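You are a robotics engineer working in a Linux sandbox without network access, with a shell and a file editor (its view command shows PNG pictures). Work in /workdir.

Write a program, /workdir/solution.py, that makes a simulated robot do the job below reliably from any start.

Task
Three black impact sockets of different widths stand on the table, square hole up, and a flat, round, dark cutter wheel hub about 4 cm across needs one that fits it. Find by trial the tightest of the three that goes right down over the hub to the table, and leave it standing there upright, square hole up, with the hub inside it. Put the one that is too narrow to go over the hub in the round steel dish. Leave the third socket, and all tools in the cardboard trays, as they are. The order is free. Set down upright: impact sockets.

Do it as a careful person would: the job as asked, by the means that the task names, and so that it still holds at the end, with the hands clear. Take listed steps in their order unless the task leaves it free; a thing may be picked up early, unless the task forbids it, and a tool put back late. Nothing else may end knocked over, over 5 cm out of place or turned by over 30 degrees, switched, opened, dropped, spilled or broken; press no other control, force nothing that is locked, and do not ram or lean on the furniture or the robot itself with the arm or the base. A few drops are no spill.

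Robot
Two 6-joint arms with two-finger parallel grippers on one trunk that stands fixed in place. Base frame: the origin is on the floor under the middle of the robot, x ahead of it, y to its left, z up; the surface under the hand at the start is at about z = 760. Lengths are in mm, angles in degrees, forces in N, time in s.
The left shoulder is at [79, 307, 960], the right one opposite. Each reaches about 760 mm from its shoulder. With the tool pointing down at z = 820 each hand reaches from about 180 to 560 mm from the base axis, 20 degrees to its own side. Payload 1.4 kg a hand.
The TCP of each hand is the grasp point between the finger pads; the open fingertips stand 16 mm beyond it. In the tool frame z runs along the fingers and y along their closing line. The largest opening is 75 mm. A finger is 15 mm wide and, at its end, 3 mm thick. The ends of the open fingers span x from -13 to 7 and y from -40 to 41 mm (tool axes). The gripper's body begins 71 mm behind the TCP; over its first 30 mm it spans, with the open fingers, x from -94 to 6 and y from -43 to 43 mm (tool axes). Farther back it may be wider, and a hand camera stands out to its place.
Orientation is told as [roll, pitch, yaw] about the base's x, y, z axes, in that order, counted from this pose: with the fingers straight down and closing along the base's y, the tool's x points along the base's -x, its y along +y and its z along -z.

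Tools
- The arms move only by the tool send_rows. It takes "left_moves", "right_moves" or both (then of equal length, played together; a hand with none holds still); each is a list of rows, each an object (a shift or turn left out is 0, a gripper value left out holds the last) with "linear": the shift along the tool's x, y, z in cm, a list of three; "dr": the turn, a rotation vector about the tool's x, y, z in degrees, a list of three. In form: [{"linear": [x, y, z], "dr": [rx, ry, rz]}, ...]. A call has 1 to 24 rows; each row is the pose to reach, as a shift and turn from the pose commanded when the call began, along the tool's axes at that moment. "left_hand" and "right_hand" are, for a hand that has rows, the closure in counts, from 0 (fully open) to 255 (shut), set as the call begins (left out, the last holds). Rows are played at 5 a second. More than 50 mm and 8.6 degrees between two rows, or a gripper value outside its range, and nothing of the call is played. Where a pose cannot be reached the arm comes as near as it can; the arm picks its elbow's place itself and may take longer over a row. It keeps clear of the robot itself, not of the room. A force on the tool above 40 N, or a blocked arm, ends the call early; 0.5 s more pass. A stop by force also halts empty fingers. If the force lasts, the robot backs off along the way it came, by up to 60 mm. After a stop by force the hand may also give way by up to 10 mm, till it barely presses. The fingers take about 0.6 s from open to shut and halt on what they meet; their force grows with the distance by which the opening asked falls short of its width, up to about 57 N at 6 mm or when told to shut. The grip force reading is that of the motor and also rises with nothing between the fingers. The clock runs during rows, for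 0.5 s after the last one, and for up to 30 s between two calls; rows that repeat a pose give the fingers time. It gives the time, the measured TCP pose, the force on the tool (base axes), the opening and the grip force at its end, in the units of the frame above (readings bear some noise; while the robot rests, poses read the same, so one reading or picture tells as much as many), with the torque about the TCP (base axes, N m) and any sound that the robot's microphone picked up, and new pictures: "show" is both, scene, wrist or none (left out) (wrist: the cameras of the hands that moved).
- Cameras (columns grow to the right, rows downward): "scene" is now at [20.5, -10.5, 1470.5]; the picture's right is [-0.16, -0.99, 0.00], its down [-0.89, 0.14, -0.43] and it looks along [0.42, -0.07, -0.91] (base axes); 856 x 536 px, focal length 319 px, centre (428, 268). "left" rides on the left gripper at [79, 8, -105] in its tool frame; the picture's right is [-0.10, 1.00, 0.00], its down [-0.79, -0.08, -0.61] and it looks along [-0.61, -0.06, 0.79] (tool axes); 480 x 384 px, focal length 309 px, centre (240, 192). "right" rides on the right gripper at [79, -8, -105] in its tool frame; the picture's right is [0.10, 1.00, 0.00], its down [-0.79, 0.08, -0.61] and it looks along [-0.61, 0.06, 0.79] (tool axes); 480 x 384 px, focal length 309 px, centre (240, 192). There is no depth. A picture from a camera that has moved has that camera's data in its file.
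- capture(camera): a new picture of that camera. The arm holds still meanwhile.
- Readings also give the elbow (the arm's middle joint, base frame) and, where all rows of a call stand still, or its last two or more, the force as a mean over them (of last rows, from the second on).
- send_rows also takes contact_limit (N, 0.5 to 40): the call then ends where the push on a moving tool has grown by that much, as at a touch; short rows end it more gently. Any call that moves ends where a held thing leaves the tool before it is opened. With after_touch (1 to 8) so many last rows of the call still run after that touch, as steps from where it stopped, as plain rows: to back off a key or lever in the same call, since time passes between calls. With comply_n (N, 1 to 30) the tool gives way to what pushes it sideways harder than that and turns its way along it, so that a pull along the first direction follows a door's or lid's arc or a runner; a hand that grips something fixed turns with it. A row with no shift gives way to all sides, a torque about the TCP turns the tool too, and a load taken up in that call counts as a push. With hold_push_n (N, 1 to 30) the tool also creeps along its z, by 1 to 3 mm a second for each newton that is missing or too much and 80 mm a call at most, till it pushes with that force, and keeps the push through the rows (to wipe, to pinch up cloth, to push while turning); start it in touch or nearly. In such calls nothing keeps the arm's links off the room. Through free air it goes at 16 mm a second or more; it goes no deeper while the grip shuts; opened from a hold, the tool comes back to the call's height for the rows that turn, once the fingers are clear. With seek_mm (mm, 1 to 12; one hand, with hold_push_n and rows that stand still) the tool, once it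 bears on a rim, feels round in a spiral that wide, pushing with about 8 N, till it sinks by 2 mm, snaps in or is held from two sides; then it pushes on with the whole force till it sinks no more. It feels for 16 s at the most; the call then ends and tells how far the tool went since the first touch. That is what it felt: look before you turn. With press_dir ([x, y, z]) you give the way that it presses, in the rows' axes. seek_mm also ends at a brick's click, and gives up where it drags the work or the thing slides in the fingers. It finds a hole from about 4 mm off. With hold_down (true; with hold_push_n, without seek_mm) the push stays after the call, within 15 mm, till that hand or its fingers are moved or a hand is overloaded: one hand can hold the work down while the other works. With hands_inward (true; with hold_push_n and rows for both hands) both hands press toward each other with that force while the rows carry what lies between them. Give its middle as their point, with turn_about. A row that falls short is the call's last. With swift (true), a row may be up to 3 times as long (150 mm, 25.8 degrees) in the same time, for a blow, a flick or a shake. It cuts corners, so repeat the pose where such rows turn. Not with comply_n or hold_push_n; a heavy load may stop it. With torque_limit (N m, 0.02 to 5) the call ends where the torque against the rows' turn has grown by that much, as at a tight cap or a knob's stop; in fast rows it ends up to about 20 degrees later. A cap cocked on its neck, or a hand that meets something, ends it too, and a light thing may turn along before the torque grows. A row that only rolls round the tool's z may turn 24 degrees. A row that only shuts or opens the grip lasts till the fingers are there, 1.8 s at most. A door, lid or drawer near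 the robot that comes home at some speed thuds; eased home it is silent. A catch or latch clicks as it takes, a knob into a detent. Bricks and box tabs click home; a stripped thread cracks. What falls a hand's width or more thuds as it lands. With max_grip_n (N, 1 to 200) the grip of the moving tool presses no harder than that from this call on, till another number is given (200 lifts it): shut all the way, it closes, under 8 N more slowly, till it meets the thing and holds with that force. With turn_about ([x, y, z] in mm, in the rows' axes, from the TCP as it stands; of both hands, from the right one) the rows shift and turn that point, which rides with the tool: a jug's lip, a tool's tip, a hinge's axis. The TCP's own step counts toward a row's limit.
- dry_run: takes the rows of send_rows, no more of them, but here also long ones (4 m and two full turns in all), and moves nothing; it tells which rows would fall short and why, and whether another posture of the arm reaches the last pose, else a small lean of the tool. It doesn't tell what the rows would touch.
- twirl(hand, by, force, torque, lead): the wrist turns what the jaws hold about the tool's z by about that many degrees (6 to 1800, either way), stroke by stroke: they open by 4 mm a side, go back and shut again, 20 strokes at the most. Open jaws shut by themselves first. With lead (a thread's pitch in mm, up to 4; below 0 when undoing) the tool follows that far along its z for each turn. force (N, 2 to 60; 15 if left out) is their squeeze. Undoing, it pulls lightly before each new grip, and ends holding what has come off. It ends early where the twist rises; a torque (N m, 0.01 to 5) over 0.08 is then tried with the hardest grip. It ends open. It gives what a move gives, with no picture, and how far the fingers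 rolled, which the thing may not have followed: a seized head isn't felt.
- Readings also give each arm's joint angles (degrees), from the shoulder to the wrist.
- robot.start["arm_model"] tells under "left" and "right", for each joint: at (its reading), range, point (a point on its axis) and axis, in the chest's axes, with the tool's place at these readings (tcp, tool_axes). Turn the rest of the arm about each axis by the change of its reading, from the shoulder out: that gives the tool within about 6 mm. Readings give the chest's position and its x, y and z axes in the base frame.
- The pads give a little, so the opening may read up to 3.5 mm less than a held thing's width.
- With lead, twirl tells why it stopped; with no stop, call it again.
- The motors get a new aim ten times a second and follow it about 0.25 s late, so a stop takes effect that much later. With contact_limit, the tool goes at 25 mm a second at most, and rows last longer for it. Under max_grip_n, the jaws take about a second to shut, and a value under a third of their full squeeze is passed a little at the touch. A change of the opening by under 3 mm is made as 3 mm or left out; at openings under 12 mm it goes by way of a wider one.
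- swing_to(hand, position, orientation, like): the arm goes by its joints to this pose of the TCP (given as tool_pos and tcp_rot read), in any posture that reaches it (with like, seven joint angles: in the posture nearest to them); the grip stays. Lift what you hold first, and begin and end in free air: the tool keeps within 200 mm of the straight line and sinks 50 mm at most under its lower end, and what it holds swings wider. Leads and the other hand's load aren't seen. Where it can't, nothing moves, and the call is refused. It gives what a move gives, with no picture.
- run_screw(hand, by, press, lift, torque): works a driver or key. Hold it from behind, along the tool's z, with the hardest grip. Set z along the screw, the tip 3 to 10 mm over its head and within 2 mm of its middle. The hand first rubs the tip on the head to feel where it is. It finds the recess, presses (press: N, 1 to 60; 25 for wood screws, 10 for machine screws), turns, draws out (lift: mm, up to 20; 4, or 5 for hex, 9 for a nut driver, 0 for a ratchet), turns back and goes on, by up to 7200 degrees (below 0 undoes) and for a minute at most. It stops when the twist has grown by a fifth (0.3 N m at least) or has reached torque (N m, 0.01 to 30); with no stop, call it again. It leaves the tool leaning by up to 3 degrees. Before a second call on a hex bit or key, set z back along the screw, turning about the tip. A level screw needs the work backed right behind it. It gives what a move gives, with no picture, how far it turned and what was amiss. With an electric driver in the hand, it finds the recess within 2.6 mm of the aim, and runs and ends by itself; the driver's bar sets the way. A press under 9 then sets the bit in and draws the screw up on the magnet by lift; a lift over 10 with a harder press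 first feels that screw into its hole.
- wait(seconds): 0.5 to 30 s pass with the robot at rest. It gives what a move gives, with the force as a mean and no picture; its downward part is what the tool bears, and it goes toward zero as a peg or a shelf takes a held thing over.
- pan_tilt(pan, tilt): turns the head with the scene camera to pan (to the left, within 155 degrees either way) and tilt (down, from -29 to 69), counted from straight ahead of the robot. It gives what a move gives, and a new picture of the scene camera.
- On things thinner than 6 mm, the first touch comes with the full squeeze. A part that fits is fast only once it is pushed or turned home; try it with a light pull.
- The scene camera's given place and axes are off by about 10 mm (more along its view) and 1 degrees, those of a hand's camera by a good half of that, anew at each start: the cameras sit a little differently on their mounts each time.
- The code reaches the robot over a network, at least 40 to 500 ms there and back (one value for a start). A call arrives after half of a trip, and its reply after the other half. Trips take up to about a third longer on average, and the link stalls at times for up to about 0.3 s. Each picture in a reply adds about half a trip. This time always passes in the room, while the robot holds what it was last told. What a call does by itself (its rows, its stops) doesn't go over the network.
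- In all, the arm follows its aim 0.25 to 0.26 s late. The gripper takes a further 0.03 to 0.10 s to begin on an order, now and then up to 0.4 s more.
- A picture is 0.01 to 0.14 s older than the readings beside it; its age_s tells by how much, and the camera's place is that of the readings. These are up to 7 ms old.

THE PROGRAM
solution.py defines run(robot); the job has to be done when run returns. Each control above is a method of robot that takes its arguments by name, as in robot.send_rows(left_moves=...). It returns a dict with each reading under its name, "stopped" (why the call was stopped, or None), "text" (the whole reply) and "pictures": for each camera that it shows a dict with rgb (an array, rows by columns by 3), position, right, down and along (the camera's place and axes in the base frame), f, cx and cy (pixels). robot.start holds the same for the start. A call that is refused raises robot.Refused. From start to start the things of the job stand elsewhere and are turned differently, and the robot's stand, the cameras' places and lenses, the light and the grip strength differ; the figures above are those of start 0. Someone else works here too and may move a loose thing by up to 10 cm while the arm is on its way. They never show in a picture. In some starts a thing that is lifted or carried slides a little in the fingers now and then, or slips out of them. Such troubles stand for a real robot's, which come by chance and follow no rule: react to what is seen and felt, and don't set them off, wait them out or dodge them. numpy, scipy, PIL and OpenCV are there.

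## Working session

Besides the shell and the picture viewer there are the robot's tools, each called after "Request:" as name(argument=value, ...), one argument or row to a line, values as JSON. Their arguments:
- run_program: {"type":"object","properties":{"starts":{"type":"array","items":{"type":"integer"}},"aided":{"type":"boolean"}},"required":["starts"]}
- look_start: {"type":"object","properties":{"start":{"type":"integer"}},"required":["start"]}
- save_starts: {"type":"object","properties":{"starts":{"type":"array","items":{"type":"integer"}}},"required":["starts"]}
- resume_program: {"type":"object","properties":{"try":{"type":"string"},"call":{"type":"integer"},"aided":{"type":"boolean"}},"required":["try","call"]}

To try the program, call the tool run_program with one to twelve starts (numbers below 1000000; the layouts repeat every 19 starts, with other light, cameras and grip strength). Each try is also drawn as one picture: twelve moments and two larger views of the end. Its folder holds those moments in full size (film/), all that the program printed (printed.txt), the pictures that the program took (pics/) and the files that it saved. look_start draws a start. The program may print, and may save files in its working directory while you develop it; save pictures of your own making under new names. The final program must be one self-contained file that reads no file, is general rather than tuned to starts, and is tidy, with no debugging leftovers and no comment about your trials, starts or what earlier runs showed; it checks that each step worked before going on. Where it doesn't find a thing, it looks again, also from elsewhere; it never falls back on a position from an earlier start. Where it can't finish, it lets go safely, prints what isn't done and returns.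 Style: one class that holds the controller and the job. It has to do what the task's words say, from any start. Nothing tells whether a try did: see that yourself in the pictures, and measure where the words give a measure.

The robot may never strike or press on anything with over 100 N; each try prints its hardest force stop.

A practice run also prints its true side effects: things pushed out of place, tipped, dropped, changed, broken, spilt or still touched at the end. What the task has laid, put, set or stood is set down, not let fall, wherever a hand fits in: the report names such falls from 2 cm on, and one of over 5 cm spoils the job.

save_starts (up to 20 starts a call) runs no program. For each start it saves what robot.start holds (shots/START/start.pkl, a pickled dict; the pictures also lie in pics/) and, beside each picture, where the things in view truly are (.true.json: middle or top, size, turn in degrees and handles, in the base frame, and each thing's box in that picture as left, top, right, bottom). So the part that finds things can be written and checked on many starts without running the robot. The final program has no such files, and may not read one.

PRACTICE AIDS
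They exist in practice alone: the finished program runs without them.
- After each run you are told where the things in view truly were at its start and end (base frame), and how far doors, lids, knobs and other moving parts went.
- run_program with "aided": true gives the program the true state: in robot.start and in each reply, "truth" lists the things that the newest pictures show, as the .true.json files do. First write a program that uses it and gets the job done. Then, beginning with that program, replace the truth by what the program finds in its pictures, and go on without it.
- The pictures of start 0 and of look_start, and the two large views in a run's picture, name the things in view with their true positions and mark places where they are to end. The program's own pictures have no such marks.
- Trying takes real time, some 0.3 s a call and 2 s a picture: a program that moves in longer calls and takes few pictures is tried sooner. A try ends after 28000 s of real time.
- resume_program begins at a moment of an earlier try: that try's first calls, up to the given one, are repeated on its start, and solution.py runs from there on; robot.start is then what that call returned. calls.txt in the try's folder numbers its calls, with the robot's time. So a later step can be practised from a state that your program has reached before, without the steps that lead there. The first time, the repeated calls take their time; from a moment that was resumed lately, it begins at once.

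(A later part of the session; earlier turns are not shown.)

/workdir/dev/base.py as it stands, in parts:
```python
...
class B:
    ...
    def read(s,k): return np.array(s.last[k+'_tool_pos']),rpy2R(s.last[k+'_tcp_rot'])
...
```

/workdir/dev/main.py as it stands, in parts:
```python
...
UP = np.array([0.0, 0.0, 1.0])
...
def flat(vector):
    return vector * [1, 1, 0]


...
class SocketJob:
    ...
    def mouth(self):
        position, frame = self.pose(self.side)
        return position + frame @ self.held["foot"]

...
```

```bash
cd /workdir; ls; ls dev runs; wc dev/main.py; cat dev/wrap.py
```

```text
dev
pics
runs
shots
solution.py
start0
dev:
base.py
cal.py
chk.py
dv.py
e1.py
e2.py
e3.py
e4.py
e5.py
e6.py
id1.py
id2.py
kin.py
main.py
mont.py
vis.py
wrap.py
zoom.py

runs:
002_start0
003_start0
003_start2
004_start8
005_start2
006_start8
007_start4
007_start8
008_start19
008_start20
008_start21
008_start22
008_start24
008_start25
008_start28
008_start31
008_start33
008_start34
008_start35
008_start37
  729  4285 36420 dev/main.py


# ---- development wrapper ----
import pickle, traceback
class Tap:
    def __init__(s, robot):
        s.r = robot; s.start = robot.start; s.Refused = robot.Refused; s.log = [('start', robot.start)]; s.tag = ''; s.notes = []; s.t = 0; s.truth = {}
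        s.keep(robot.start)
    def keep(s, r):
        s.t = r.get('t', s.t)
        for o in r.get('truth') or []:
            for k, n in (('loose impact', 'narrow'), ('large impact', 'middle'), ('cutter wheel', 'hub'), ('steel parts', 'dish'), ('giant', 'wide')):
                if o['name'].startswith(k) and 'centre' in o: s.truth[n] = (np.array(o['centre']) - [0, 0, {'hub': 7, 'dish': 21, 'wide': 42}.get(n, 28)], o.get('tilt'))
    def __getattr__(s, name):
        def call(**kw):
            r = getattr(s.r, name)(**kw); s.keep(r)
            s.log.append((s.tag, {**{k: v for k, v in r.items() if k != 'text'}, 'call': name})); return r
        return call
    def say(s, *a): s.notes.append('%3d %5.1f ' % (len(s.log) - 1, s.t) + ' '.join(str(x) for x in a))
def _trace(name, after=None):
    f = getattr(SocketJob, name)
    def g(self, *a, **kw):
        old = self.robot.tag; self.robot.tag = old + '/' + name
        try:
            r = f(self, *a, **kw)
        except Exception as e:
            self.robot.say('EXC', self.robot.tag, repr(e)); raise
        finally:
            self.robot.tag = old
        if after: after(self, r, *a, **kw)
        return r
    setattr(SocketJob, name, g)
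def _tr(j, n): return j.robot.truth.get(n, (np.full(3, np.nan), None))
_trace('survey', lambda j, r: j.robot.say('survey', {k: (v - _tr(j, k)[0] if j.robot.truth else v).round().tolist() for k, v in j.places.items()}))
_trace('plan', lambda j, r, *a: j.robot.say('plan', r[0], 'pitch', round(180 - tilt_of(r[1][0][:, 2])), [round(np.degrees(np.arctan2(f[1, 2], f[0, 2]))) for f in r[1]]))
_trace('pick', lambda j, r, *a: j.robot.say('picked eye', j.arms[j.side]['eye_shift'], 'bend', Rot.from_matrix(j.arms[j.side]['bend']).as_rotvec(degrees=True), 'bias', j.held['bias'], 'w', j.last[j.side + '_gripper_width']))
_trace('in_hand', lambda j, r, *a: j.robot.say('  inhand', j.held['foot'] + 40 * j.held['axis'], 'tilt', np.degrees((j.pose(j.side)[1] @ j.held['axis'])[:2]), 'true', *_tr(j, j.held['name']), 'mouth', j.mouth()))
def _hub(j, r, *a):
    t = _tr(j, j.held['name'])[0] - _tr(j, 'hub')[0]
    if r: j.robot.say('  hub rel', j.mouth() - r['foot'] - 14 * r['axis'], 'true', t - [0, 0, 14], 'sup %.2f n %d sd %.2f' % (r['support'], r['agreed'], r['spread']), 'ax', np.degrees(r['axis'][:2]))
    else: j.robot.say('  hub none, true', t - [0, 0, 14])
_trace('find_hub', _hub)
_trace('sink', lambda j, r, foot, *a: j.robot.say('sunk', j.mouth() - foot))
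_trace('unload', lambda j, r, *a: j.robot.say('unload', a, 'mouth', j.mouth(), 'origin z %.1f' % j.held['origin'][2]))
_trace('try_on_hub', lambda j, r, *a: j.robot.say('trial', r, 'true', *_tr(j, j.held['name']), 'hub', _tr(j, 'hub')[0]))
for _n in ('carry', 'lift', 'let_go', 'put_in_dish', 'put_back', 'centre_on_hub', 'park'): _trace(_n)
def _look(j, r, side):
    j.robot.log[-1][1]['view'] = {k: r[k] for k in ('eye', 'axes')}; j.robot.log[-1][1]['held'] = dict(j.held) if j.held else None; j.robot.log[-1][1]['pose'] = j.pose(side)
_trace('look', _look)
_locate = locate
def locate(view, name, foot, spans, *a, **kw):
    r = _locate(view, name, foot, spans, *a, **kw)
    if name != 'hub' and _tap: _tap.say('  locate', name, *(('d', r['foot'] - foot, 'ax', np.degrees(r['axis'][:2]), 'sup %.2f n %d' % (r['support'], r['agreed'])) if r else ('none',)), 'true', _tap.truth.get(name, [0])[0])
    return r
_tap = None
def run(robot):
    global _tap
    np.set_printoptions(suppress=True, precision=1, linewidth=200, floatmode='fixed')
    _tap = tap = Tap(robot)
    try:
        SocketJob(tap).run()
    except Exception:
        traceback.print_exc(limit=-3)
    finally:
        pickle.dump(tap.log, open('log.pkl', 'wb')); open('notes.txt', 'w').write('\n'.join(tap.notes) + '\n')
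```

```bash
cd /workdir; sed -n 1,420p dev/main.py
```

```text
"""Tries impact sockets on a cutter wheel hub, from the narrowest up.

The one that stays on top of the hub goes into the steel dish; the next one is
left standing over the hub. Lengths are in mm, angles in degrees, forces in N.
"""
import cv2
import numpy as np
from scipy.spatial.transform import Rotation as Rot

UP = np.array([0.0, 0.0, 1.0])
TABLE = 760.0

# The parts, as (radius, height) from the foot up.
PROFILES = {
    "narrow": [(23.5, 0), (24.75, 1.2), (24.75, 28.6), (22.65, 31.3), (22.65, 54.3), (20.7, 56)],
    "middle": [(29.0, 0), (30, 1.1), (30, 25.8), (29.1, 31.2), (29.1, 54.2), (27.3, 56)],
    "wide": [(51, 0), (52, 1), (52, 48), (27, 58), (27, 82), (25, 84)],
    "hub": [(18.6, 0), (19.5, 1.2), (19.5, 2.7), (17.6, 7.2), (19.5, 11.8), (19.5, 13.1), (18.4, 14.5)],
}
HUB_HEIGHT = 14.0
DISH_RIM, DISH_FLOOR = (73.0, 41.0), (62.5, 13.5)
WEIGHT = {"narrow": 5.5, "middle": 8.4}
PITCH = {"narrow": 42, "middle": 48}
GRIP_HEIGHT = 40.0

# The robot. Points are in the tool frame.
SIDES = {"left": 1, "right": -1}
JOINTS = [0, 1, 3, 4, 5, 6]
STIFFNESS = np.array([80.0, 80, 80, 12, 12, 12])  # N m / rad
STRAIGHTEST_ELBOW = 22.0
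FINGERS_DOWN = np.diag([-1.0, 1.0, -1.0])
PAD_MIDDLE = np.array([0.0, 0.0, -2.0])
FINGER_OUTLINE = np.array([(5.1, 44.2, -8), (4.9, 40.1, 16), (4.9, 37.4, 16), (-6.9, 37.5, 16), (-27.4, 37.5, -10)])
HAND_BALLS = np.array([(x, s * y, z, r) for s in (1, -1) for x, y, z, r in [
    (2, 39, 13, 3), (-6, 39, 13, 3), (1, 41, -6, 5), (-18, 41, -6, 5), (-3, 46, -30, 9),
    (-8, 54, -60, 14), (-8, 25, -75, 14), (45, 0, -115, 20), (85, 8, -113, 32)]], float)

APPROACH = [(75, 48), (40, 25), (12, 8), (0, 0)]  # (back, up) from the grip
SURVEYS = [(0, 55, 440), (20, 50, 520), (-20, 50, 520)]  # pan, tilt, y of the parked hands


def unit(vectors):
    return vectors / np.maximum(np.linalg.norm(vectors, axis=-1, keepdims=True), 1e-9)


def flat(vector):
    return vector * [1, 1, 0]


def span(vector):
    """Horizontal length."""
    return float(np.hypot(vector[0], vector[1]))


def tilt_of(axis):
    return float(np.degrees(np.arccos(np.clip(axis[2], -1, 1))))


def righting(axis):
    """The smallest rotation that sets this axis upright."""
    return Rot.from_rotvec(unit(np.cross(axis, UP)) * np.radians(tilt_of(axis))).as_matrix()


def tool_frame(heading, pitch):
    """The tool's axes, with the fingers raised by pitch from straight down toward heading."""
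    return Rot.from_euler("yz", [-pitch, heading], degrees=True).as_matrix() @ FINGERS_DOWN


def between(start, end, parts):
    """Poses at these parts of the straight way from one (position, frame) to another."""
    turn = Rot.from_matrix(end[1] @ start[1].T).as_rotvec()
    return [(start[0] + part * (end[0] - start[0]), Rot.from_rotvec(part * turn).as_matrix() @ start[1])
            for part in parts]


def grid(centre, spans, steps):
    ranges = [np.arange(-int(a / b), int(a / b) + 1) * b for a, b in zip(spans, steps)]
    return centre + np.stack(np.meshgrid(*ranges, indexing="ij"), -1).reshape(-1, 3)


def surface(profile):
    """Points about 1 mm apart on the solid of revolution with this profile."""
    corners = np.array(profile, float)
    rings = [np.linspace(a, b, int(np.linalg.norm(b - a)) + 1, endpoint=False) for a, b in zip(corners, corners[1:])]
    radius, height = np.vstack(rings + [corners[-1:]]).T
    phi = np.linspace(0, 2 * np.pi, 180, endpoint=False)[:, None]
    return np.stack([radius * np.cos(phi), radius * np.sin(phi), height + 0 * phi], -1).reshape(-1, 3)


SURFACES = {name: surface(profile) for name, profile in PROFILES.items()}


def make_view(picture):
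    """A picture's brightness and thin bright lines, with its camera."""
    rgb = np.asarray(picture["rgb"], np.float32)
    grey = cv2.GaussianBlur(0.5 * (rgb.max(2) + rgb.mean(2)), (0, 0), 0.6)
    ridges = np.clip(cv2.morphologyEx(grey, cv2.MORPH_TOPHAT, np.ones((5, 5))) / 20, 0, 1)
    return {"grey": grey, "shine": cv2.GaussianBlur(ridges, (0, 0), 0.9),
            "eye": np.array(picture["position"], float),
            "axes": Rot.from_matrix([picture["right"], picture["down"], picture["along"]]).as_matrix(),
            "f": picture["f"], "centre": np.array([picture["cx"], picture["cy"]]) - 0.5}


def project(view, points):
    local = (points - view["eye"]) @ view["axes"].T
    return view["f"] * local[..., :2] / np.maximum(local[..., 2:], 1.0) + view["centre"]


def sample(view, pixels, layer="grey"):
    """Values at a table of pixels; NaN outside the picture and where it is hidden."""
    return np.vstack([cv2.remap(view[layer], part.astype(np.float32), None, cv2.INTER_LINEAR, borderValue=np.nan)
                      for part in np.array_split(pixels, len(pixels) // 30000 + 1)])


def hide(view, polygon):
    """The view with this polygon blanked out."""
    mask = cv2.fillPoly(np.zeros(view["grey"].shape, np.uint8), [np.round(polygon).astype(np.int32)], 1)
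    return dict(view, grey=np.where(mask > 0, np.float32(np.nan), view["grey"]))


def outline(view, name, foot, axis=UP, count=120):
    """The thing's points on its outline (counted from its foot), their pixels and outward normals."""
    points = SURFACES[name] @ righting(axis)
    pixels = project(view, foot + points)
    offset = pixels - project(view, foot + axis * PROFILES[name][-1][1] / 2)
    sector = (np.arctan2(offset[:, 1], offset[:, 0]) / (2 * np.pi) % 1 * count).astype(int)
    order = np.lexsort((-np.hypot(*offset.T), sector))
    keep = order[np.unique(sector[order], return_index=True)[1]]
    along = np.roll(pixels[keep], -1, 0) - np.roll(pixels[keep], 1, 0)
    return points[keep], pixels[keep], unit(along[:, ::-1] * [1, -1])


def edge_merits(view, pixels, normals, gap):
    outer, inner = sample(view, pixels + gap * normals), sample(view, pixels - gap * normals)
    return np.clip(2.5 * (outer - inner) / (outer + inner + 20), -0.3, 1)


def shape_merits(view, name, feet, axis=UP, gap=1.5):
    """How well a dark thing of this shape explains the picture at each of these neighbouring places."""
    points, _, normals = outline(view, name, feet.mean(0), axis, 48)
    pixels = project(view, feet[:, None] + points)
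    middle = pixels.mean(1, keepdims=True)
    body = np.fmax(sample(view, 0.75 * pixels + 0.25 * middle), sample(view, 0.35 * pixels + 0.65 * middle))
    merits = edge_merits(view, pixels, normals, gap) - np.nan_to_num(np.clip((body - 90) / 60, 0, 1))
    return np.nansum(merits, 1) / np.maximum(np.isfinite(merits).sum(1), 0.7 * len(points))


def dish_merits(view, feet):
    """How well the picture shows the dish's two shiny rings, with smooth ground beside them."""
    away = np.arctan2(*(feet.mean(0) - view["eye"])[1::-1])

    def shine(radius, height, arc=np.pi, count=48):
        phi = away + np.linspace(-arc, arc, count, endpoint=False)
        ring = np.column_stack([radius * np.cos(phi), radius * np.sin(phi), np.full(count, height)])
        return np.nan_to_num(sample(view, project(view, feet[:, None] + ring), "shine")).mean(1)

    rings = 0.65 * shine(*DISH_RIM) + 0.35 * shine(*DISH_FLOOR, 1.2, 20)
    ground = 0.6 * shine(DISH_RIM[0] + 14, DISH_RIM[1]) + 0.4 * shine(DISH_FLOOR[0] - 14, DISH_FLOOR[1], 1.2, 20)
    return rings - ground


def peaks(feet, merits, count, apart):
    """The best places that lie at least so far apart."""
    merits, found = merits.copy(), []
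    for _ in range(count):
        found.append(feet[merits.argmax()])
        merits[np.linalg.norm(feet - found[-1], axis=1) < apart] = -np.inf
    return found


def candidates(view, name):
    """The likeliest places of the thing on the table, as (merit, foot)."""
    def merits(feet, gap):
        return dish_merits(view, feet) if name == "dish" else shape_merits(view, name, feet, gap=gap)

    cells = [grid(cell, (48, 48, 0), (4, 4, 1)) for cell in grid(np.array([600, 0, TABLE]), (300, 600, 0), (100, 100, 1))]
    found = []
    for foot in peaks(np.vstack(cells), np.concatenate([merits(cell, 1.5) for cell in cells]), 6, 40):
        near = grid(foot, (4, 4, 0), (1, 1, 1))
        fine = merits(near, 1.0)
        found.append((fine.max(), near[fine.argmax()]))
    return found


def find_edges(view, pixels, normals, reach):
    """For each pixel: the way along its normal to a dark-to-light edge, its contrast, and whether it is in view."""
    steps = np.arange(-reach - 2, reach + 2.1, 0.5)
    tangents = normals[:, ::-1] * [1, -1]
    line = pixels[:, None] + steps[:, None] * normals[:, None]
    values = np.mean([sample(view, line + k * tangents[:, None]) for k in (-1, 0, 1)], 0)
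    seen = np.isfinite(values).all(1)
    values = np.nan_to_num(values)
    slope = values[:, 4:] - values[:, :-4]
    before, here, after, steps = slope[:, 1:-3], slope[:, 2:-2], slope[:, 3:-1], steps[4:-4]
    contrast = np.where((here >= before) & (here > after), here / (values[:, :-8] + 25), 0)
    best = np.arange(len(pixels)), (contrast * np.exp(-0.5 * (steps / reach) ** 2)).argmax(1)
    curve = np.minimum(before[best] - 2 * here[best] + after[best], -1e-6)
    shift = steps[best[1]] + 0.25 * np.clip((before[best] - after[best]) / curve, -1, 1)
    return shift, np.maximum(contrast[best], 0), seen


def fit(view, name, foot, axis=UP, lean=4.0, gripped=False, reaches=(6, 4, 3, 2, 2)):
    """Fits the thing's foot and axis to its outline; lean is how far the axis may be off."""
    first_foot, first_axis = foot, axis
    stiffness = 1 / np.array([30.0, 30.0, 30.0, np.radians(lean), np.radians(lean)]) ** 2
    for reach in reaches:
        points, pixels, normals = outline(view, name, foot, axis)
        shift, contrast, seen = find_edges(view, pixels, normals, reach)
        heights = points @ axis
        if gripped:
            seen &= (heights < 24) | (heights > 53)
        sides = righting(axis)[:2]
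        moves = [0.1 * way for way in np.eye(3)]
        moves += [0.002 * (np.outer(heights, way) - np.outer(points @ way, axis)) for way in sides]
        slopes = np.column_stack([((project(view, foot + points + move) - pixels) * normals).sum(1) for move in moves])
        slopes /= [0.1, 0.1, 0.1, 0.002, 0.002]
        drift, step = np.r_[foot - first_foot, sides @ (axis - first_axis)], np.zeros(5)
        for width in np.geomspace(reach, 0.5, 6):
            weight = 4 * seen * np.minimum(2 * contrast, 1) ** 2 / (1 + ((shift - slopes @ step) / width) ** 2) ** 2
            normal = slopes.T @ (weight[:, None] * slopes) + np.diag(stiffness)
            step = np.linalg.solve(normal, slopes.T @ (weight * shift) - stiffness * drift)
        foot, axis = foot + step[:3], unit(axis + step[3:] @ sides)
    agreed = int(((np.abs(shift - slopes @ step) < 0.9) & (contrast > 0.15) & seen).sum())
    return {"foot": foot, "axis": axis, "outline": pixels, "agreed": agreed, "support": agreed / max(seen.sum(), 1),
            "spread": float(np.sqrt(np.trace(np.linalg.inv(normal)[:3, :3])))}


def locate(view, name, foot, spans, axis=UP, **options):
    """The best fit of the thing within so far of foot, or None where the picture does not bear it out."""
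    cells = [grid(cell, (12, 12, spans[2]), (4, 4, 2.5))
             for cell in grid(foot, (spans[0], spans[1], 0), (28, 28, 1))]
    merits = np.concatenate([shape_merits(view, name, cell, axis, 3.0) for cell in cells])
    fits = [fit(view, name, start, axis, **options) for start in peaks(np.vstack(cells), merits, 5, 7)]
    best = max(fits, key=lambda found: found["agreed"] * found["support"] ** 2)
    return best if best["support"] > 0.62 and best["agreed"] >= 30 else None


def mount_error(view):
    """The shift of the fingertips from where this view (in the tool frame) expects them, or None."""
    edges = list(zip(FINGER_OUTLINE, FINGER_OUTLINE[1:], (10, 2, 4, 6)))
    points = np.vstack([np.linspace(a, b, count + 2)[1:-1] for a, b, count in edges])
    ahead = np.vstack([np.tile(0.01 * (b - a), (count, 1)) for a, b, count in edges])
    points, ahead = np.vstack([points, points * [1, -1, 1]]), np.vstack([ahead, ahead * [-1, 1, -1]])
    normals = unit(project(view, points + ahead) - project(view, points))[:, ::-1] * [-1, 1]
    shift = np.zeros(3)
    for spans, steps, gap in (((14, 14, 32), (1, 1, 2), 2.5), ((1.5, 1.5, 3), (0.25, 0.25, 0.5), 1.0)):
        shifts = shift + grid(np.zeros(3), spans, steps) @ view["axes"]
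        merits = np.nan_to_num(edge_merits(view, project(view, shifts[:, None] + points), normals, gap)).mean(1)
        shift = shifts[merits.argmax()]
    return shift if merits.max() > 0.3 else None


class SocketJob:
    """The controller of the two soft arms, and the job. A step that fails raises RuntimeError."""

    def __init__(self, robot):
        self.robot = robot
        self.last = robot.start
        self.arms = {side: self.model_arm(side) for side in SIDES}
        self.places = {}
        self.side = None
        self.held = None
        self.too_narrow = False
        self.seated = False

    # Kinematics

    def model_arm(self, side):
        start = self.robot.start
        model, chest = start["arm_model"][side], np.array(start["chest position"])
        angles = np.array(model["at"])[JOINTS]
        limits = np.array(model["range"], float)[JOINTS] + [3, -3]
        limits[2, 0] = STRAIGHTEST_ELBOW
        position, frame = self.reading(side)
        view = make_view(start["pictures"][side])
        return {"at": angles, "limits": limits, "points": np.array(model["point"])[JOINTS] + chest,
                "axes": unit(np.array(model["axis"])[JOINTS]), "tcp": np.array(model["tcp"]) + chest,
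                "frame": Rot.from_matrix(np.array(model["tool_axes"]).T).as_matrix(),
                "bend": np.eye(3),  # from the tool's frame as read to its frame as seen
                "command": (position, frame), "goal": angles, "trim": np.zeros(6), "load": 0.0, "parked": None,
                "eye": frame.T @ (view["eye"] - position), "optics": view["axes"] @ frame,
                "eye_shift": np.zeros(3), "backdrop": view["grey"]}

    def reading(self, side):
        turn = Rot.from_euler("xyz", self.last[side + "_tcp_rot"], degrees=True).as_matrix()
        return np.array(self.last[side + "_tool_pos"], float), turn @ FINGERS_DOWN

    def pose(self, side):
        position, frame = self.reading(side)
        return position, frame @ self.arms[side]["bend"]

    def forward(self, side, angles):
        """The tool's position, its frame and the Jacobian at these joint angles."""
        arm = self.arms[side]
        turns = Rot.from_rotvec(arm["axes"] * np.radians(angles - arm["at"])[:, None]).as_matrix()
        frame, origin, points, axes = np.eye(3), np.zeros(3), [], []
        for turn, point, axis in zip(turns, arm["points"], arm["axes"]):
            points.append(frame @ point + origin)
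            axes.append(frame @ axis)
            origin, frame = origin + frame @ (point - turn @ point), frame @ turn
        tcp = frame @ arm["tcp"] + origin
        return tcp, frame @ arm["frame"] @ arm["bend"], np.hstack([np.cross(axes, tcp - np.array(points)), axes]).T

    def solve(self, side, pose, angles):
        """Joint angles that come nearest to the pose, and by how much they miss it."""
        scale = np.array([1, 1, 1, 200, 200, 200.0])
        for _ in range(25):
            position, frame, jacobian = self.forward(side, angles)
            error = scale * np.r_[pose[0] - position, Rot.from_matrix(pose[1] @ frame.T).as_rotvec()]
            if np.linalg.norm(error) < 0.02:
                break
            jacobian = scale[:, None] * jacobian
            step = np.degrees(np.linalg.solve(jacobian.T @ jacobian + 25 * np.eye(6), jacobian.T @ error))
            angles = np.clip(angles + step * min(1, 25 / np.abs(step).max()), *self.arms[side]["limits"].T)
        return angles, np.linalg.norm(error)

    def measured_angles(self, side):
        return self.solve(side, self.pose(side), np.array(self.last[side + "_joint angles"])[JOINTS])[0]

    def goal(self, side):
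        return self.forward(side, self.arms[side]["goal"])[:2]

    # Motion

    def move(self, side, pose, load=None, stride=25.0, track=False):
        """Goes straight to the pose, aiming above it by the sag under the load. With track, it also
        makes up for what the joints now lag."""
        arm = self.arms[side]
        start, before = self.goal(side), arm["load"]
        load = before if load is None else load
        turn = np.degrees(Rot.from_matrix(pose[1] @ start[1].T).magnitude())
        count = int(np.ceil(max(np.linalg.norm(pose[0] - start[0]) / stride, turn / 5, abs(load - before) / 2.2, 1)))
        parts = np.arange(1, count + 1) / count
        if track:
            arm["trim"] = np.clip(arm["trim"] + self.measured_angles(side) - arm["goal"], -3, 3)
        angles, aims = arm["goal"], []
        for part, waypoint in zip(parts, between(start, pose, parts)):
            angles, miss = self.solve(side, waypoint, angles)
            if miss > 25:
                raise RuntimeError("the %s arm cannot reach that far" % side)
            lever = -self.forward(side, angles)[2][2] / 1000
            sag = np.degrees(lever * (before + part * (load - before)) / STIFFNESS)
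            aims.append(angles - sag - arm["trim"])
        arm.update(goal=angles, load=load, parked=None)
        if max(load, before) > 0:
            for aim in aims:
                self.swing(side, aim)
        else:
            for first in range(0, count, 24):
                self.play(side, [self.command_for(side, aim) for aim in aims[first:first + 24]])

    def command_for(self, side, angles):
        position, frame, _ = self.forward(side, angles)
        return position, frame @ self.arms[side]["bend"].T

    def play(self, side, commands, closure=None):
        position, frame = self.arms[side]["command"]
        rows = [{"linear": (frame.T @ (to - position) / 10).tolist(),
                 "dr": Rot.from_matrix(frame.T @ turned).as_rotvec(degrees=True).tolist()} for to, turned in commands]
        arguments = {side + "_moves": rows}
        if closure is not None:
            arguments[side + "_hand"] = closure
        self.take(side, self.robot.send_rows(**arguments), commands[-1])

    def swing(self, side, angles):
        """One short step in joint space: rows would take a loaded arm's sag for a blockage."""
        position, frame = self.command_for(side, angles)
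        orientation = Rot.from_matrix(frame @ FINGERS_DOWN).as_euler("xyz", degrees=True)
        reply = self.robot.swing_to(hand=side, position=position.tolist(), orientation=orientation.tolist(),
                                    like=np.insert(angles, 2, 0).tolist())
        self.take(side, reply, (position, frame))

    def take(self, side, reply, command):
        """Books a move's reply and checks that it ran through with the socket still in hand."""
        self.last, arm = reply, self.arms[side]
        arm["command"] = self.reading(side) if reply["stopped"] else command
        lost = self.held and side == self.side and reply[side + "_gripper_width"] < 30
        if lost:
            self.held = None
        if lost or reply["stopped"]:
            arm.update(goal=self.measured_angles(side), trim=np.zeros(6), load=arm["load"] if self.held else 0.0)
            raise RuntimeError("the socket left the fingers" if lost else str(reply["stopped"]))

    def fingers(self, side, closure):
        self.play(side, [self.arms[side]["command"]] * 5, closure)
        return self.last[side + "_gripper_width"]

    def park(self, side, out):
        """Lifts the empty hand and takes it out of the scene camera's way."""
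        arm = self.arms[side]
        if arm["parked"] == out:
            return
        arm["trim"] = np.zeros(6)
        position, frame = self.goal(side)
        if position[2] < TABLE + 130:
            self.move(side, (flat(position - 40 * frame[:, 2]) + (TABLE + 140) * UP, frame))
        if self.last[side + "_gripper_width"] < 70:
            self.fingers(side, 0)
        self.move(side, (np.array([320, SIDES[side] * out, TABLE + 280]), tool_frame(SIDES[side] * 30, 10)), stride=40)
        arm["parked"] = out

    # Seeing

    def look(self, side):
        """The hand camera's view, placed by the fingertips and levelled by what stood upright in it."""
        arm = self.arms[side]
        view = make_view(self.robot.capture(camera=side)["pictures"][side])
        if self.last[side + "_gripper_width"] > 73 and arm["backdrop"] is not None:
            arm["backdrop"] = np.maximum(arm["backdrop"], view["grey"])
            shift = mount_error(dict(view, grey=arm["backdrop"], eye=arm["eye"], axes=arm["optics"]))
            if shift is not None:
                arm["eye_shift"] = -shift
        position, frame = self.pose(side)
        return dict(view, eye=position + frame @ (arm["eye"] + arm["eye_shift"]), axes=arm["optics"] @ frame.T)

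    def level(self, side, found):
        """Takes the found thing's axis for the vertical; gives its foot in the frame so corrected."""
        position, frame = self.pose(side)
        turn = righting(found["axis"])
        self.arms[side]["bend"] = self.arms[side]["bend"] @ frame.T @ turn @ frame
```

```bash
cd /workdir; sed -n 420,730p dev/main.py; cat /tmp/t12.py; cat dev/dv.py
```

```text
        self.arms[side]["bend"] = self.arms[side]["bend"] @ frame.T @ turn @ frame
        return position + turn @ (found["foot"] - position)

    def read_table(self, view):
        """The feet of the job's things that this view shows."""
        places = {}
        merit, foot = max(candidates(view, "dish"), key=lambda found: found[0])
        if merit > 0.26:
            places["dish"] = foot
        for name, least in (("wide", 0.65), ("middle", 0.72), ("narrow", 0.8), ("hub", 0.82)):
            options = candidates(view, name)
            if places:
                options = [(merit - min(span(foot - other) for other in places.values()) // 250 * 0.2, foot)
                           for merit, foot in options]
            if name == "narrow" and "dish" in places:
                inside = grid(places["dish"] + DISH_FLOOR[1] * UP, (36, 36, 0), (2, 2, 1))
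                merits = shape_merits(view, name, inside)
                options.append((merits.max() + 0.4, inside[merits.argmax()]))
            merit, foot = max(options, key=lambda found: found[0])
            if merit > least:
                places[name] = foot
                view = hide(view, outline(view, name, foot)[1])
        for name, foot in self.places.items():
            if name not in places and np.isnan(sample(view, project(view, foot + 7 * UP)[None, None])).all():
                places[name] = foot
        return places

    def survey(self):
        """Finds all five things, looking again with head and hands elsewhere if need be."""
        for pan, tilt, out in SURVEYS:
            for side in sorted(SIDES, key=lambda name: name != self.side):
                self.park(side, out)
            self.last = self.robot.pan_tilt(pan=pan, tilt=tilt)
            places = self.read_table(make_view(self.last["pictures"]["scene"]))
            missing = {"dish", *PROFILES} - set(places)
            if not missing:
                self.places = places
                return
        raise RuntimeError("not found: " + ", ".join(sorted(missing)))

    def in_hand(self, view):
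        """Measures anew how the socket sits in the fingers; gives the view without it."""
        held, (position, frame) = self.held, self.pose(self.side)
        foot, axis = position + frame @ held["foot"], frame @ held["axis"]
        found = fit(view, held["name"], foot, axis, 2.0, True, (4, 3, 2, 2))
        if found["support"] < 0.55:
            tipped = [Rot.from_rotvec(frame[:, 1] * angle, degrees=True).apply(axis) for angle in (0, -10, 10, -20, 20)]
            fits = [locate(view, held["name"], foot + GRIP_HEIGHT * (axis - way), (0, 0, 18), way, lean=6.0, gripped=True)
                    for way in tipped]
            found = max([found] + [other for other in fits if other], key=lambda other: other["support"])
        if found["support"] < 0.45:
            raise RuntimeError("the socket is not where it was in the fingers")
        held.update(foot=frame.T @ (found["foot"] - position), axis=frame.T @ found["axis"])
        return hide(view, found["outline"])

    def mouth(self):
        position, frame = self.pose(self.side)
        return position + frame @ self.held["foot"]

    # Planning

    def clearance(self, poses, ignore, carried=None):
        """The least room that the hand, and the socket it carries, keep at these poses."""
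        balls = HAND_BALLS
        if carried:
            phi = np.linspace(0, 2 * np.pi, 12, endpoint=False)
            rim = 30 * np.column_stack([np.cos(phi), np.sin(phi), 0 * phi]) @ righting(carried["axis"]) + carried["foot"]
            balls = np.vstack([balls, np.column_stack([rim, 0 * phi])])
        points = np.array([position + balls[:, :3] @ frame.T for position, frame in poses])
        height = points[..., 2] - TABLE
        room = (height - balls[:, 3] + 20).min()
        for name, foot in self.places.items():
            if name == ignore:
                continue
            distance = np.linalg.norm(points[..., :2] - foot[:2], axis=-1)
            if name == "dish":
                gaps = [(np.abs(distance - DISH_RIM[0] + 3) - 6, height - DISH_RIM[1] - 1)]
            else:
                gaps = [(distance - radius, height - top) for radius, top in PROFILES[name]]
            for beside, above in gaps:
                apart = np.hypot(np.maximum(beside, 0), np.maximum(above, 0)) + np.minimum(np.maximum(beside, above), 0)
                room = min(room, (apart - balls[:, 3]).min())
        return room

    @staticmethod
    def grip_pose(foot, frame, back=0.0, up=0.0):
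        return foot + (GRIP_HEIGHT + up) * UP - frame @ PAD_MIDDLE - back * unit(flat(frame[:, 2])), frame

    def best_heading(self, side, name, foot, pitch):
        """(cost, heading) of the best way to stand the socket at foot with this arm and pitch."""
        away = foot - self.arms[side]["points"][0]
        options = []
        for offset in range(-60, 61, 10):
            heading = np.degrees(np.arctan2(away[1], away[0])) + offset
            poses = [self.grip_pose(foot, tool_frame(heading, pitch), *step) for step in APPROACH]
            crowding = max(0.0, 22 - self.clearance(poses, name))
            options.append((0.3 * abs(offset) + 0.15 * crowding ** 2 + 0.05 * span(away), heading))
        for cost, heading in sorted(options):
            high = self.grip_pose(foot, tool_frame(heading, pitch), -12, 35)
            if self.solve(side, high, self.arms[side]["at"])[1] < 1:
                return cost, heading
        return np.inf, 0.0

    def plan(self, name, stops):
        """The arm, the pitch and a heading for each stop that suit the socket's whole way best."""
        options = []
        for side in SIDES:
            for pitch in (24, 30, 36, 42, 48, 53, 58):
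                costs, headings = zip(*[self.best_heading(side, name, foot, pitch) for foot in stops])
                options.append((sum(costs) + 0.8 * abs(pitch - PITCH[name]), side, pitch, headings))
        cost, side, pitch, headings = min(options)
        if not np.isfinite(cost):
            raise RuntimeError("the %s socket is out of reach" % name)
        return side, [tool_frame(heading, pitch) for heading in headings]

    # Handling

    def pick(self, side, name, frame):
        """Closes in on the socket, with a look before each step, and grips it."""
        self.side, foot = side, self.places[name]
        steep = Rot.from_rotvec(frame[:, 1] * max(0, 140 - tilt_of(frame[:, 2])), degrees=True).as_matrix() @ frame
        self.move(side, self.grip_pose(foot, steep, 125, 80), stride=40)
        found = locate(self.look(side), name, foot, (30, 30, 40))
        if not found:
            raise RuntimeError("the %s socket is not where it was" % name)
        foot = found["foot"]
        for step in APPROACH + APPROACH[-1:] * 4:
            self.move(side, self.grip_pose(foot, frame, *step), stride=14, track=step != APPROACH[0])
            found = locate(self.look(side), name, foot, (0, 0, 15))
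            if not found or np.linalg.norm(found["foot"] - foot) > 16:
                raise RuntimeError("the %s socket has moved" % name)
            foot = self.level(side, found) if step in APPROACH[:2] else found["foot"]
            error = frame.T @ (self.grip_pose(foot, frame)[0] - self.pose(side)[0])
            if abs(error[1]) < 2 and np.linalg.norm(error) < 3.5:
                break
        if np.linalg.norm(error) > 7:
            raise RuntimeError("the hand does not settle round the %s socket" % name)
        width = self.fingers(side, 255)
        if abs(width - 2 * PROFILES[name][-2][0]) > 5:
            self.fingers(side, 0)
            raise RuntimeError("the fingers missed the %s socket" % name)
        position, frame = self.pose(side)
        self.held = {"name": name, "foot": frame.T @ flat(foot - position) * [1, 0, 1] + frame.T @ UP * (foot - position)[2],
                     "axis": frame.T @ UP, "origin": foot, "frame": frame, "bias": foot - self.places[name]}
        self.in_hand(self.look(side))
        self.arms["right" if side == "right" else "left"]["trim"] = np.zeros(6)
        self.move(side, (position + 3 * UP, frame), load=WEIGHT[name])

    def holding_pose(self, mouth, frame):
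        """The pose near this frame that has the held socket upright with its mouth there."""
        frame = righting(frame @ self.held["axis"]) @ frame
        return mouth - frame @ self.held["foot"], frame

    def lift(self, height):
        """Raises the socket's mouth to at least this height."""
        place = flat(self.mouth()) + height * UP
        for _ in range(3):
            if self.mouth()[2] < height - 4:
                self.move(self.side, self.holding_pose(place, self.goal(self.side)[1]), stride=15, track=True)

    def carry(self, foot, frame, short=0.0):
        """Carries the socket toward foot, as low as the things on the way allow; stops short by so much."""
        held, start = self.held, self.mouth()
        way = flat(foot - start)
        for rise in (34, 48, 62, 76, 100):
            height = (held["origin"][2] + rise) * UP
            first = self.holding_pose(flat(start) + height, self.goal(self.side)[1])
            final = self.holding_pose(flat(foot) + height, frame)
            poses = [(position - held["bias"], turned) for position, turned in between(first, final, np.linspace(0, 1, 16))]
            if self.clearance(poses, held["name"], held) > 14:
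                break
        self.lift(height[2])
        self.in_hand(self.look(self.side))
        self.arms[self.side]["trim"] *= 0.5
        if span(way) > short:
            self.move(self.side, between(first, final, [1 - short / span(way)])[0])

    def find_hub(self, foot, spans):
        found = locate(self.in_hand(self.look(self.side)), "hub", foot, spans, lean=2.0)
        return found if found and found["spread"] < 2.5 else None

    def centre_on_hub(self, hub, frame, bias):
        """Sinks toward the hub in small steps, centring by the picture; gives the hub's foot and the miss."""
        for _ in range(14):
            found = self.find_hub(hub, (0, 0, 8))
            if found:
                hub = found["foot"] + HUB_HEIGHT * (found["axis"] - UP)
            offset = self.mouth() - hub - bias - HUB_HEIGHT * UP
            gap, miss = offset[2], span(offset)
            if not found and gap > 12:
                raise RuntimeError("the hub is not under the socket")
            if gap < 3 or (gap < 7 and miss < 0.9):
                break
            sink = min(0.45 * gap, 9) if miss < 0.8 + 0.25 * gap else 1.5
            if miss > 8:
                sink = min(sink, gap - 14)
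            self.move(self.side, self.holding_pose(hub + bias + (HUB_HEIGHT + gap - sink) * UP, frame), track=True)
        return hub, miss

    def sink(self, foot, frame):
        """Lowers the socket's mouth straight to foot, or until it stays behind."""
        for _ in range(14):
            left = self.mouth()[2] - foot[2]
            if left < 1.5:
                return
            before = self.mouth()[2]
            self.move(self.side, self.holding_pose(foot + max(left - 6, 0) * UP, frame), track=True)
            self.stalls = self.stalls + 1 if before - self.mouth()[2] < 1.5 else 0
            if self.stalls >= 3:
                return

    def unload(self, part=0.0):
        """Lets the ground take the socket's weight, but for this part; gives the mouth's height."""
        self.arms[self.side].update(goal=self.measured_angles(self.side))
        self.move(self.side, self.goal(self.side), load=part * WEIGHT[self.held["name"]])
        return self.mouth()[2]

    def let_go(self):
        side, self.held = self.side, None
        if self.fingers(side, 0) < 70:
            raise RuntimeError("the fingers do not open")
        position, frame = self.pose(side)
        self.arms[side].update(goal=self.measured_angles(side), trim=np.zeros(6))
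        self.move(side, (position + 30 * UP - 45 * unit(flat(frame[:, 2])), frame), stride=12)

    def try_on_hub(self, frame, tries):
        """Lowers the held socket onto the hub; True once it has gone down to the table, else it is lifted off."""
        held = self.held
        hub = self.places["hub"] + held["bias"]
        self.carry(hub, frame, short=60)
        found = self.find_hub(hub, (30, 30, 20))
        hub = found["foot"] if found else hub
        ahead = unit(flat(frame[:, 2]))
        for bias in (0, 0, 1.2, -1.2, 0, 2.2, -2.2)[:tries]:
            self.move(self.side, self.holding_pose(flat(hub) + max(self.mouth()[2], hub[2] + 36) * UP, frame))
            hub, miss = self.centre_on_hub(hub, frame, bias * ahead)
            self.stalls = 0
            self.sink(hub + bias * ahead, frame)
            height = self.unload(0.3)
            self.look(self.side)
            if height - hub[2] < 5:
                return True
            self.move(self.side, self.goal(self.side), load=WEIGHT[held["name"]])
            self.lift(hub[2] + 38)
        return False

    def put_in_dish(self, frame):
        floor = self.places["dish"] + self.held["bias"] + DISH_FLOOR[1] * UP
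        self.carry(floor, frame)
        self.in_hand(self.look(self.side))
        self.stalls = 0
        self.sink(floor, frame)
        self.unload()
        self.look(self.side)
        self.let_go()

    def put_back(self):
        held = self.held
        self.carry(held["origin"], held["frame"])
        self.stalls = 0
        self.sink(held["origin"], held["frame"])
        self.unload()
        self.let_go()

    # The job

    def narrow_in_dish(self):
        return span(self.places["narrow"] - self.places["dish"]) < 40

    def step(self):
        """Does what the table still calls for; True when nothing is left."""
        self.survey()
        places = self.places
        if not self.narrow_in_dish():
            side, frames = self.plan("narrow", [places["narrow"], places["hub"] + HUB_HEIGHT * UP,
                                                places["dish"] + DISH_FLOOR[1] * UP])
            self.pick(side, "narrow", frames[0])
            if not self.too_narrow and self.try_on_hub(frames[1], 1):
                raise RuntimeError("the narrowest socket missed the hub")
            self.too_narrow = True
            self.put_in_dish(frames[2])
        elif not (self.seated and span(places["middle"] - places["hub"]) < 30):
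            self.seated = False
            side, frames = self.plan("middle", [places["middle"], places["hub"]])
            self.pick(side, "middle", frames[0])
            if not self.try_on_hub(frames[1], 5):
                raise RuntimeError("the middle socket does not go down")
            self.unload()
            self.let_go()
            self.look(side)
            self.seated = True
        else:
            return True
        return False

    def run(self):
        for _ in range(6):
            try:
                if self.held:
                    self.put_back()
                if self.step():
                    print("Done: the narrowest socket is in the dish, the next stands over the hub.")
                    return
            except (RuntimeError, self.robot.Refused) as trouble:
                print("Starting over:", trouble)
        print("Not done.")


def run(robot):
    SocketJob(robot).run()
import sys; sys.path.insert(0,'/workdir/dev')
from dv import *; import main as M, time, types
for run in sorted(glob.glob('/workdir/runs/008*')):
    L=pickle.load(open(f'{run}/log.pkl','rb')); r=L[-1][1]
    j=M.SocketJob(types.SimpleNamespace(start=L[0][1])); t0=time.time()
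    j.places=P=j.read_table(M.make_view(r['pictures']['scene'])); t1=time.time()
    out=[]
    for n,st in(('narrow',[P['narrow'],P['hub']+14*M.UP,P['dish']+14*M.UP]),('middle',[P['middle'],P['hub']])):
        s,fr=j.plan(n,st); out.append((s,round(180-M.tilt_of(fr[0][:,2])),[(round(np.degrees(np.arctan2(f[1,2],f[0,2]))),round(j.clearance([j.grip_pose(p,f,*a) for a in M.APPROACH],n))) for f,p in zip(fr,st)]))
        j.places=dict(P,narrow=P['dish']+14*M.UP)
    print(run[-2:],P['hub'][:2],len(P),out,round(t1-t0,1),round(time.time()-t1,1))
import pickle,numpy as np,sys,cv2,glob
sys.path.insert(0,'/workdir/dev')
from PIL import Image
np.set_printoptions(suppress=True,linewidth=200,precision=2)
NAMES={'narrow':'loose impact','middle':'large impact','wide':'giant impact','hub':'cutter wheel','dish':'steel parts'}
H={'narrow':56,'middle':56,'wide':84,'hub':14,'dish':42}
def truth(r,n):
    for o in r.get('truth') or []:
        if o['name'].startswith(NAMES[n]) and 'centre' in o: return np.array(o['centre'])-[0,0,H[n]/2],o
    return None,None
def draw(pic,fits,k=3,box=None,gamma=.6):
    a=(255*(np.array(pic['rgb'])/255.)**gamma).astype('uint8')
    if box is None:
        P=np.vstack([f['outline'] for f in fits]); c=((P.min(0)+P.max(0))/2).astype(int); h=int(200/k)
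        x0=int(np.clip(c[0]-h,0,a.shape[1]-2*h));y0=int(np.clip(c[1]-h,0,a.shape[0]-2*h)); box=(x0,y0,x0+2*h,y0+2*h)
    a=cv2.resize(a[box[1]:box[3],box[0]:box[2]],None,fx=k,fy=k,interpolation=cv2.INTER_CUBIC)
    for f in fits:
        z,px,n,sh,res,ag,seen,w=f['dbg']
        for p,g,s in zip(px,ag,seen):
            q=((p-box[:2]+.5)*k-.5)
            cv2.circle(a,(int(round(q[0])),int(round(q[1]))),1,(0,255,0) if g else (255,0,0) if s else (0,100,255),-1)
    return a
def sheet(ims,cols,out='/tmp/m.png',labels=None):
    h=max(i.shape[0] for i in ims);w=max(i.shape[1] for i in ims)
    W=np.zeros((h*((len(ims)+cols-1)//cols),w*cols,3),'uint8')
    for j,i in enumerate(ims):
        i=i.copy()
        if labels: cv2.putText(i,labels[j],(3,14),0,.45,(255,255,0),1)
        W[j//cols*h:j//cols*h+i.shape[0],j%cols*w:j%cols*w+i.shape[1]]=i
    Image.fromarray(W).save(out)
```

View /workdir/start0/pics/000_scene.png

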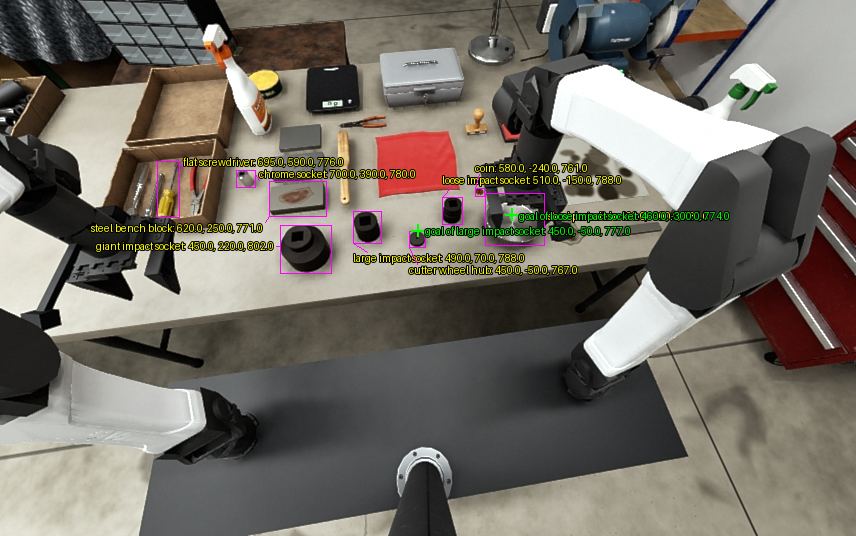

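```bash
cd /workdir && python3 - <<'E'
s=open('dev/main.py').read()
s=s.replace('''            if places:
                options = [(merit - min(''','''            if places and name != "wide":
                options = [(merit - min(''')
s=s.replace('''        self.arms["right" if side == "right" else "left"]["trim"] = np.zeros(6)
''','''        self.arms[side]["trim"] = np.zeros(6)
''')
s=s.replace('''        self.held = {"name": name, "foot": frame.T @ flat(foot - position) * [1, 0, 1] + frame.T @ UP * (foot - position)[2],
                     "axis": frame.T @ UP, "origin": foot, "frame": frame, "bias": foot - self.places[name]}''','''        self.held = {"name": name, "foot": frame.T @ (foot - position) * [1, 0, 1], "axis": frame.T @ UP,
                     "origin": foot, "frame": frame, "bias": foot - self.places[name]}''')
s=s.replace('''        for _ in range(14):
            left = self.mouth()[2] - foot[2]''','''        stalls = 0
        for _ in range(14):
            left = self.mouth()[2] - foot[2]''')
s=s.replace('''            self.stalls = self.stalls + 1 if before - self.mouth()[2] < 1.5 else 0
            if self.stalls >= 3:''','''            stalls = stalls + 1 if before - self.mouth()[2] < 1.5 else 0
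            if stalls >= 3:''')
s=s.replace("            self.stalls = 0\n","").replace("        self.stalls = 0\n","")
open('dev/main.py','w').write(s)
E
python3 /tmp/t12.py
```

```text
19 [457. -62.] 5 [('right', 42, [(17, 29), (31, 32), (-2, 20)]), ('right', 48, [(39, 30), (31, 23)])] 1.8 0.8
20 [467. -65.] 5 [('right', 42, [(16, 28), (30, 32), (-3, 20)]), ('right', 48, [(38, 31), (30, 23)])] 1.7 0.8
21 [649.  39.] 5 [('right', 58, [(10, 15), (30, 29), (9, 20)]), ('left', 48, [(-13, 36), (-24, 23)])] 1.8 2.4
22 [503. 115.] 5 [('left', 42, [(-30, 35), (-23, 32), (-44, 20)]), ('left', 48, [(-7, 39), (-23, 23)])] 1.8 0.9
24 [446.  -5.] 5 [('right', 42, [(14, 33), (37, 32), (6, 20)]), ('left', 48, [(-23, 39), (-38, 23)])] 1.7 0.7
25 [554. 146.] 5 [('left', 48, [(-25, 32), (-17, 32), (-39, 20)]), ('left', 48, [(-4, 39), (-17, 23)])] 1.7 1.3
28 [448. 147.] 5 [('left', 42, [(-29, 35), (-22, 32), (-45, 20)]), ('left', 48, [(-5, 39), (-22, 23)])] 1.7 0.7
31 [511.  15.] 5 [('right', 42, [(13, 35), (35, 32), (7, 20)]), ('left', 48, [(-18, 39), (-32, 23)])] 1.7 0.8
33 [508. -22.] 5 [('right', 42, [(19, 20), (32, 32), (4, 20)]), ('left', 48, [(-23, 38), (-36, 23)])] 1.7 0.8
34 [600.  65.] 5 [('right', 48, [(14, 25), (34, 32), (12, 20)]), ('left', 48, [(-11, 39), (-24, 23)])] 1.7 1.6
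35 [499.  64.] 5 [('right', 42, [(18, 20), (40, 32), (14, 20)]), ('left', 48, [(-14, 39), (-28, 23)])] 1.7 0.8
37 [450.  12.] 5 [('right', 42, [(15, 28), (39, 32), (9, 20)]), ('left', 48, [(-21, 39), (-36, 23)])] 1.7 0.6
```

```bash
cd /workdir && cat dev/main.py dev/wrap.py > solution.py && python3 -c "import solution"
```

```text
(no output)
```

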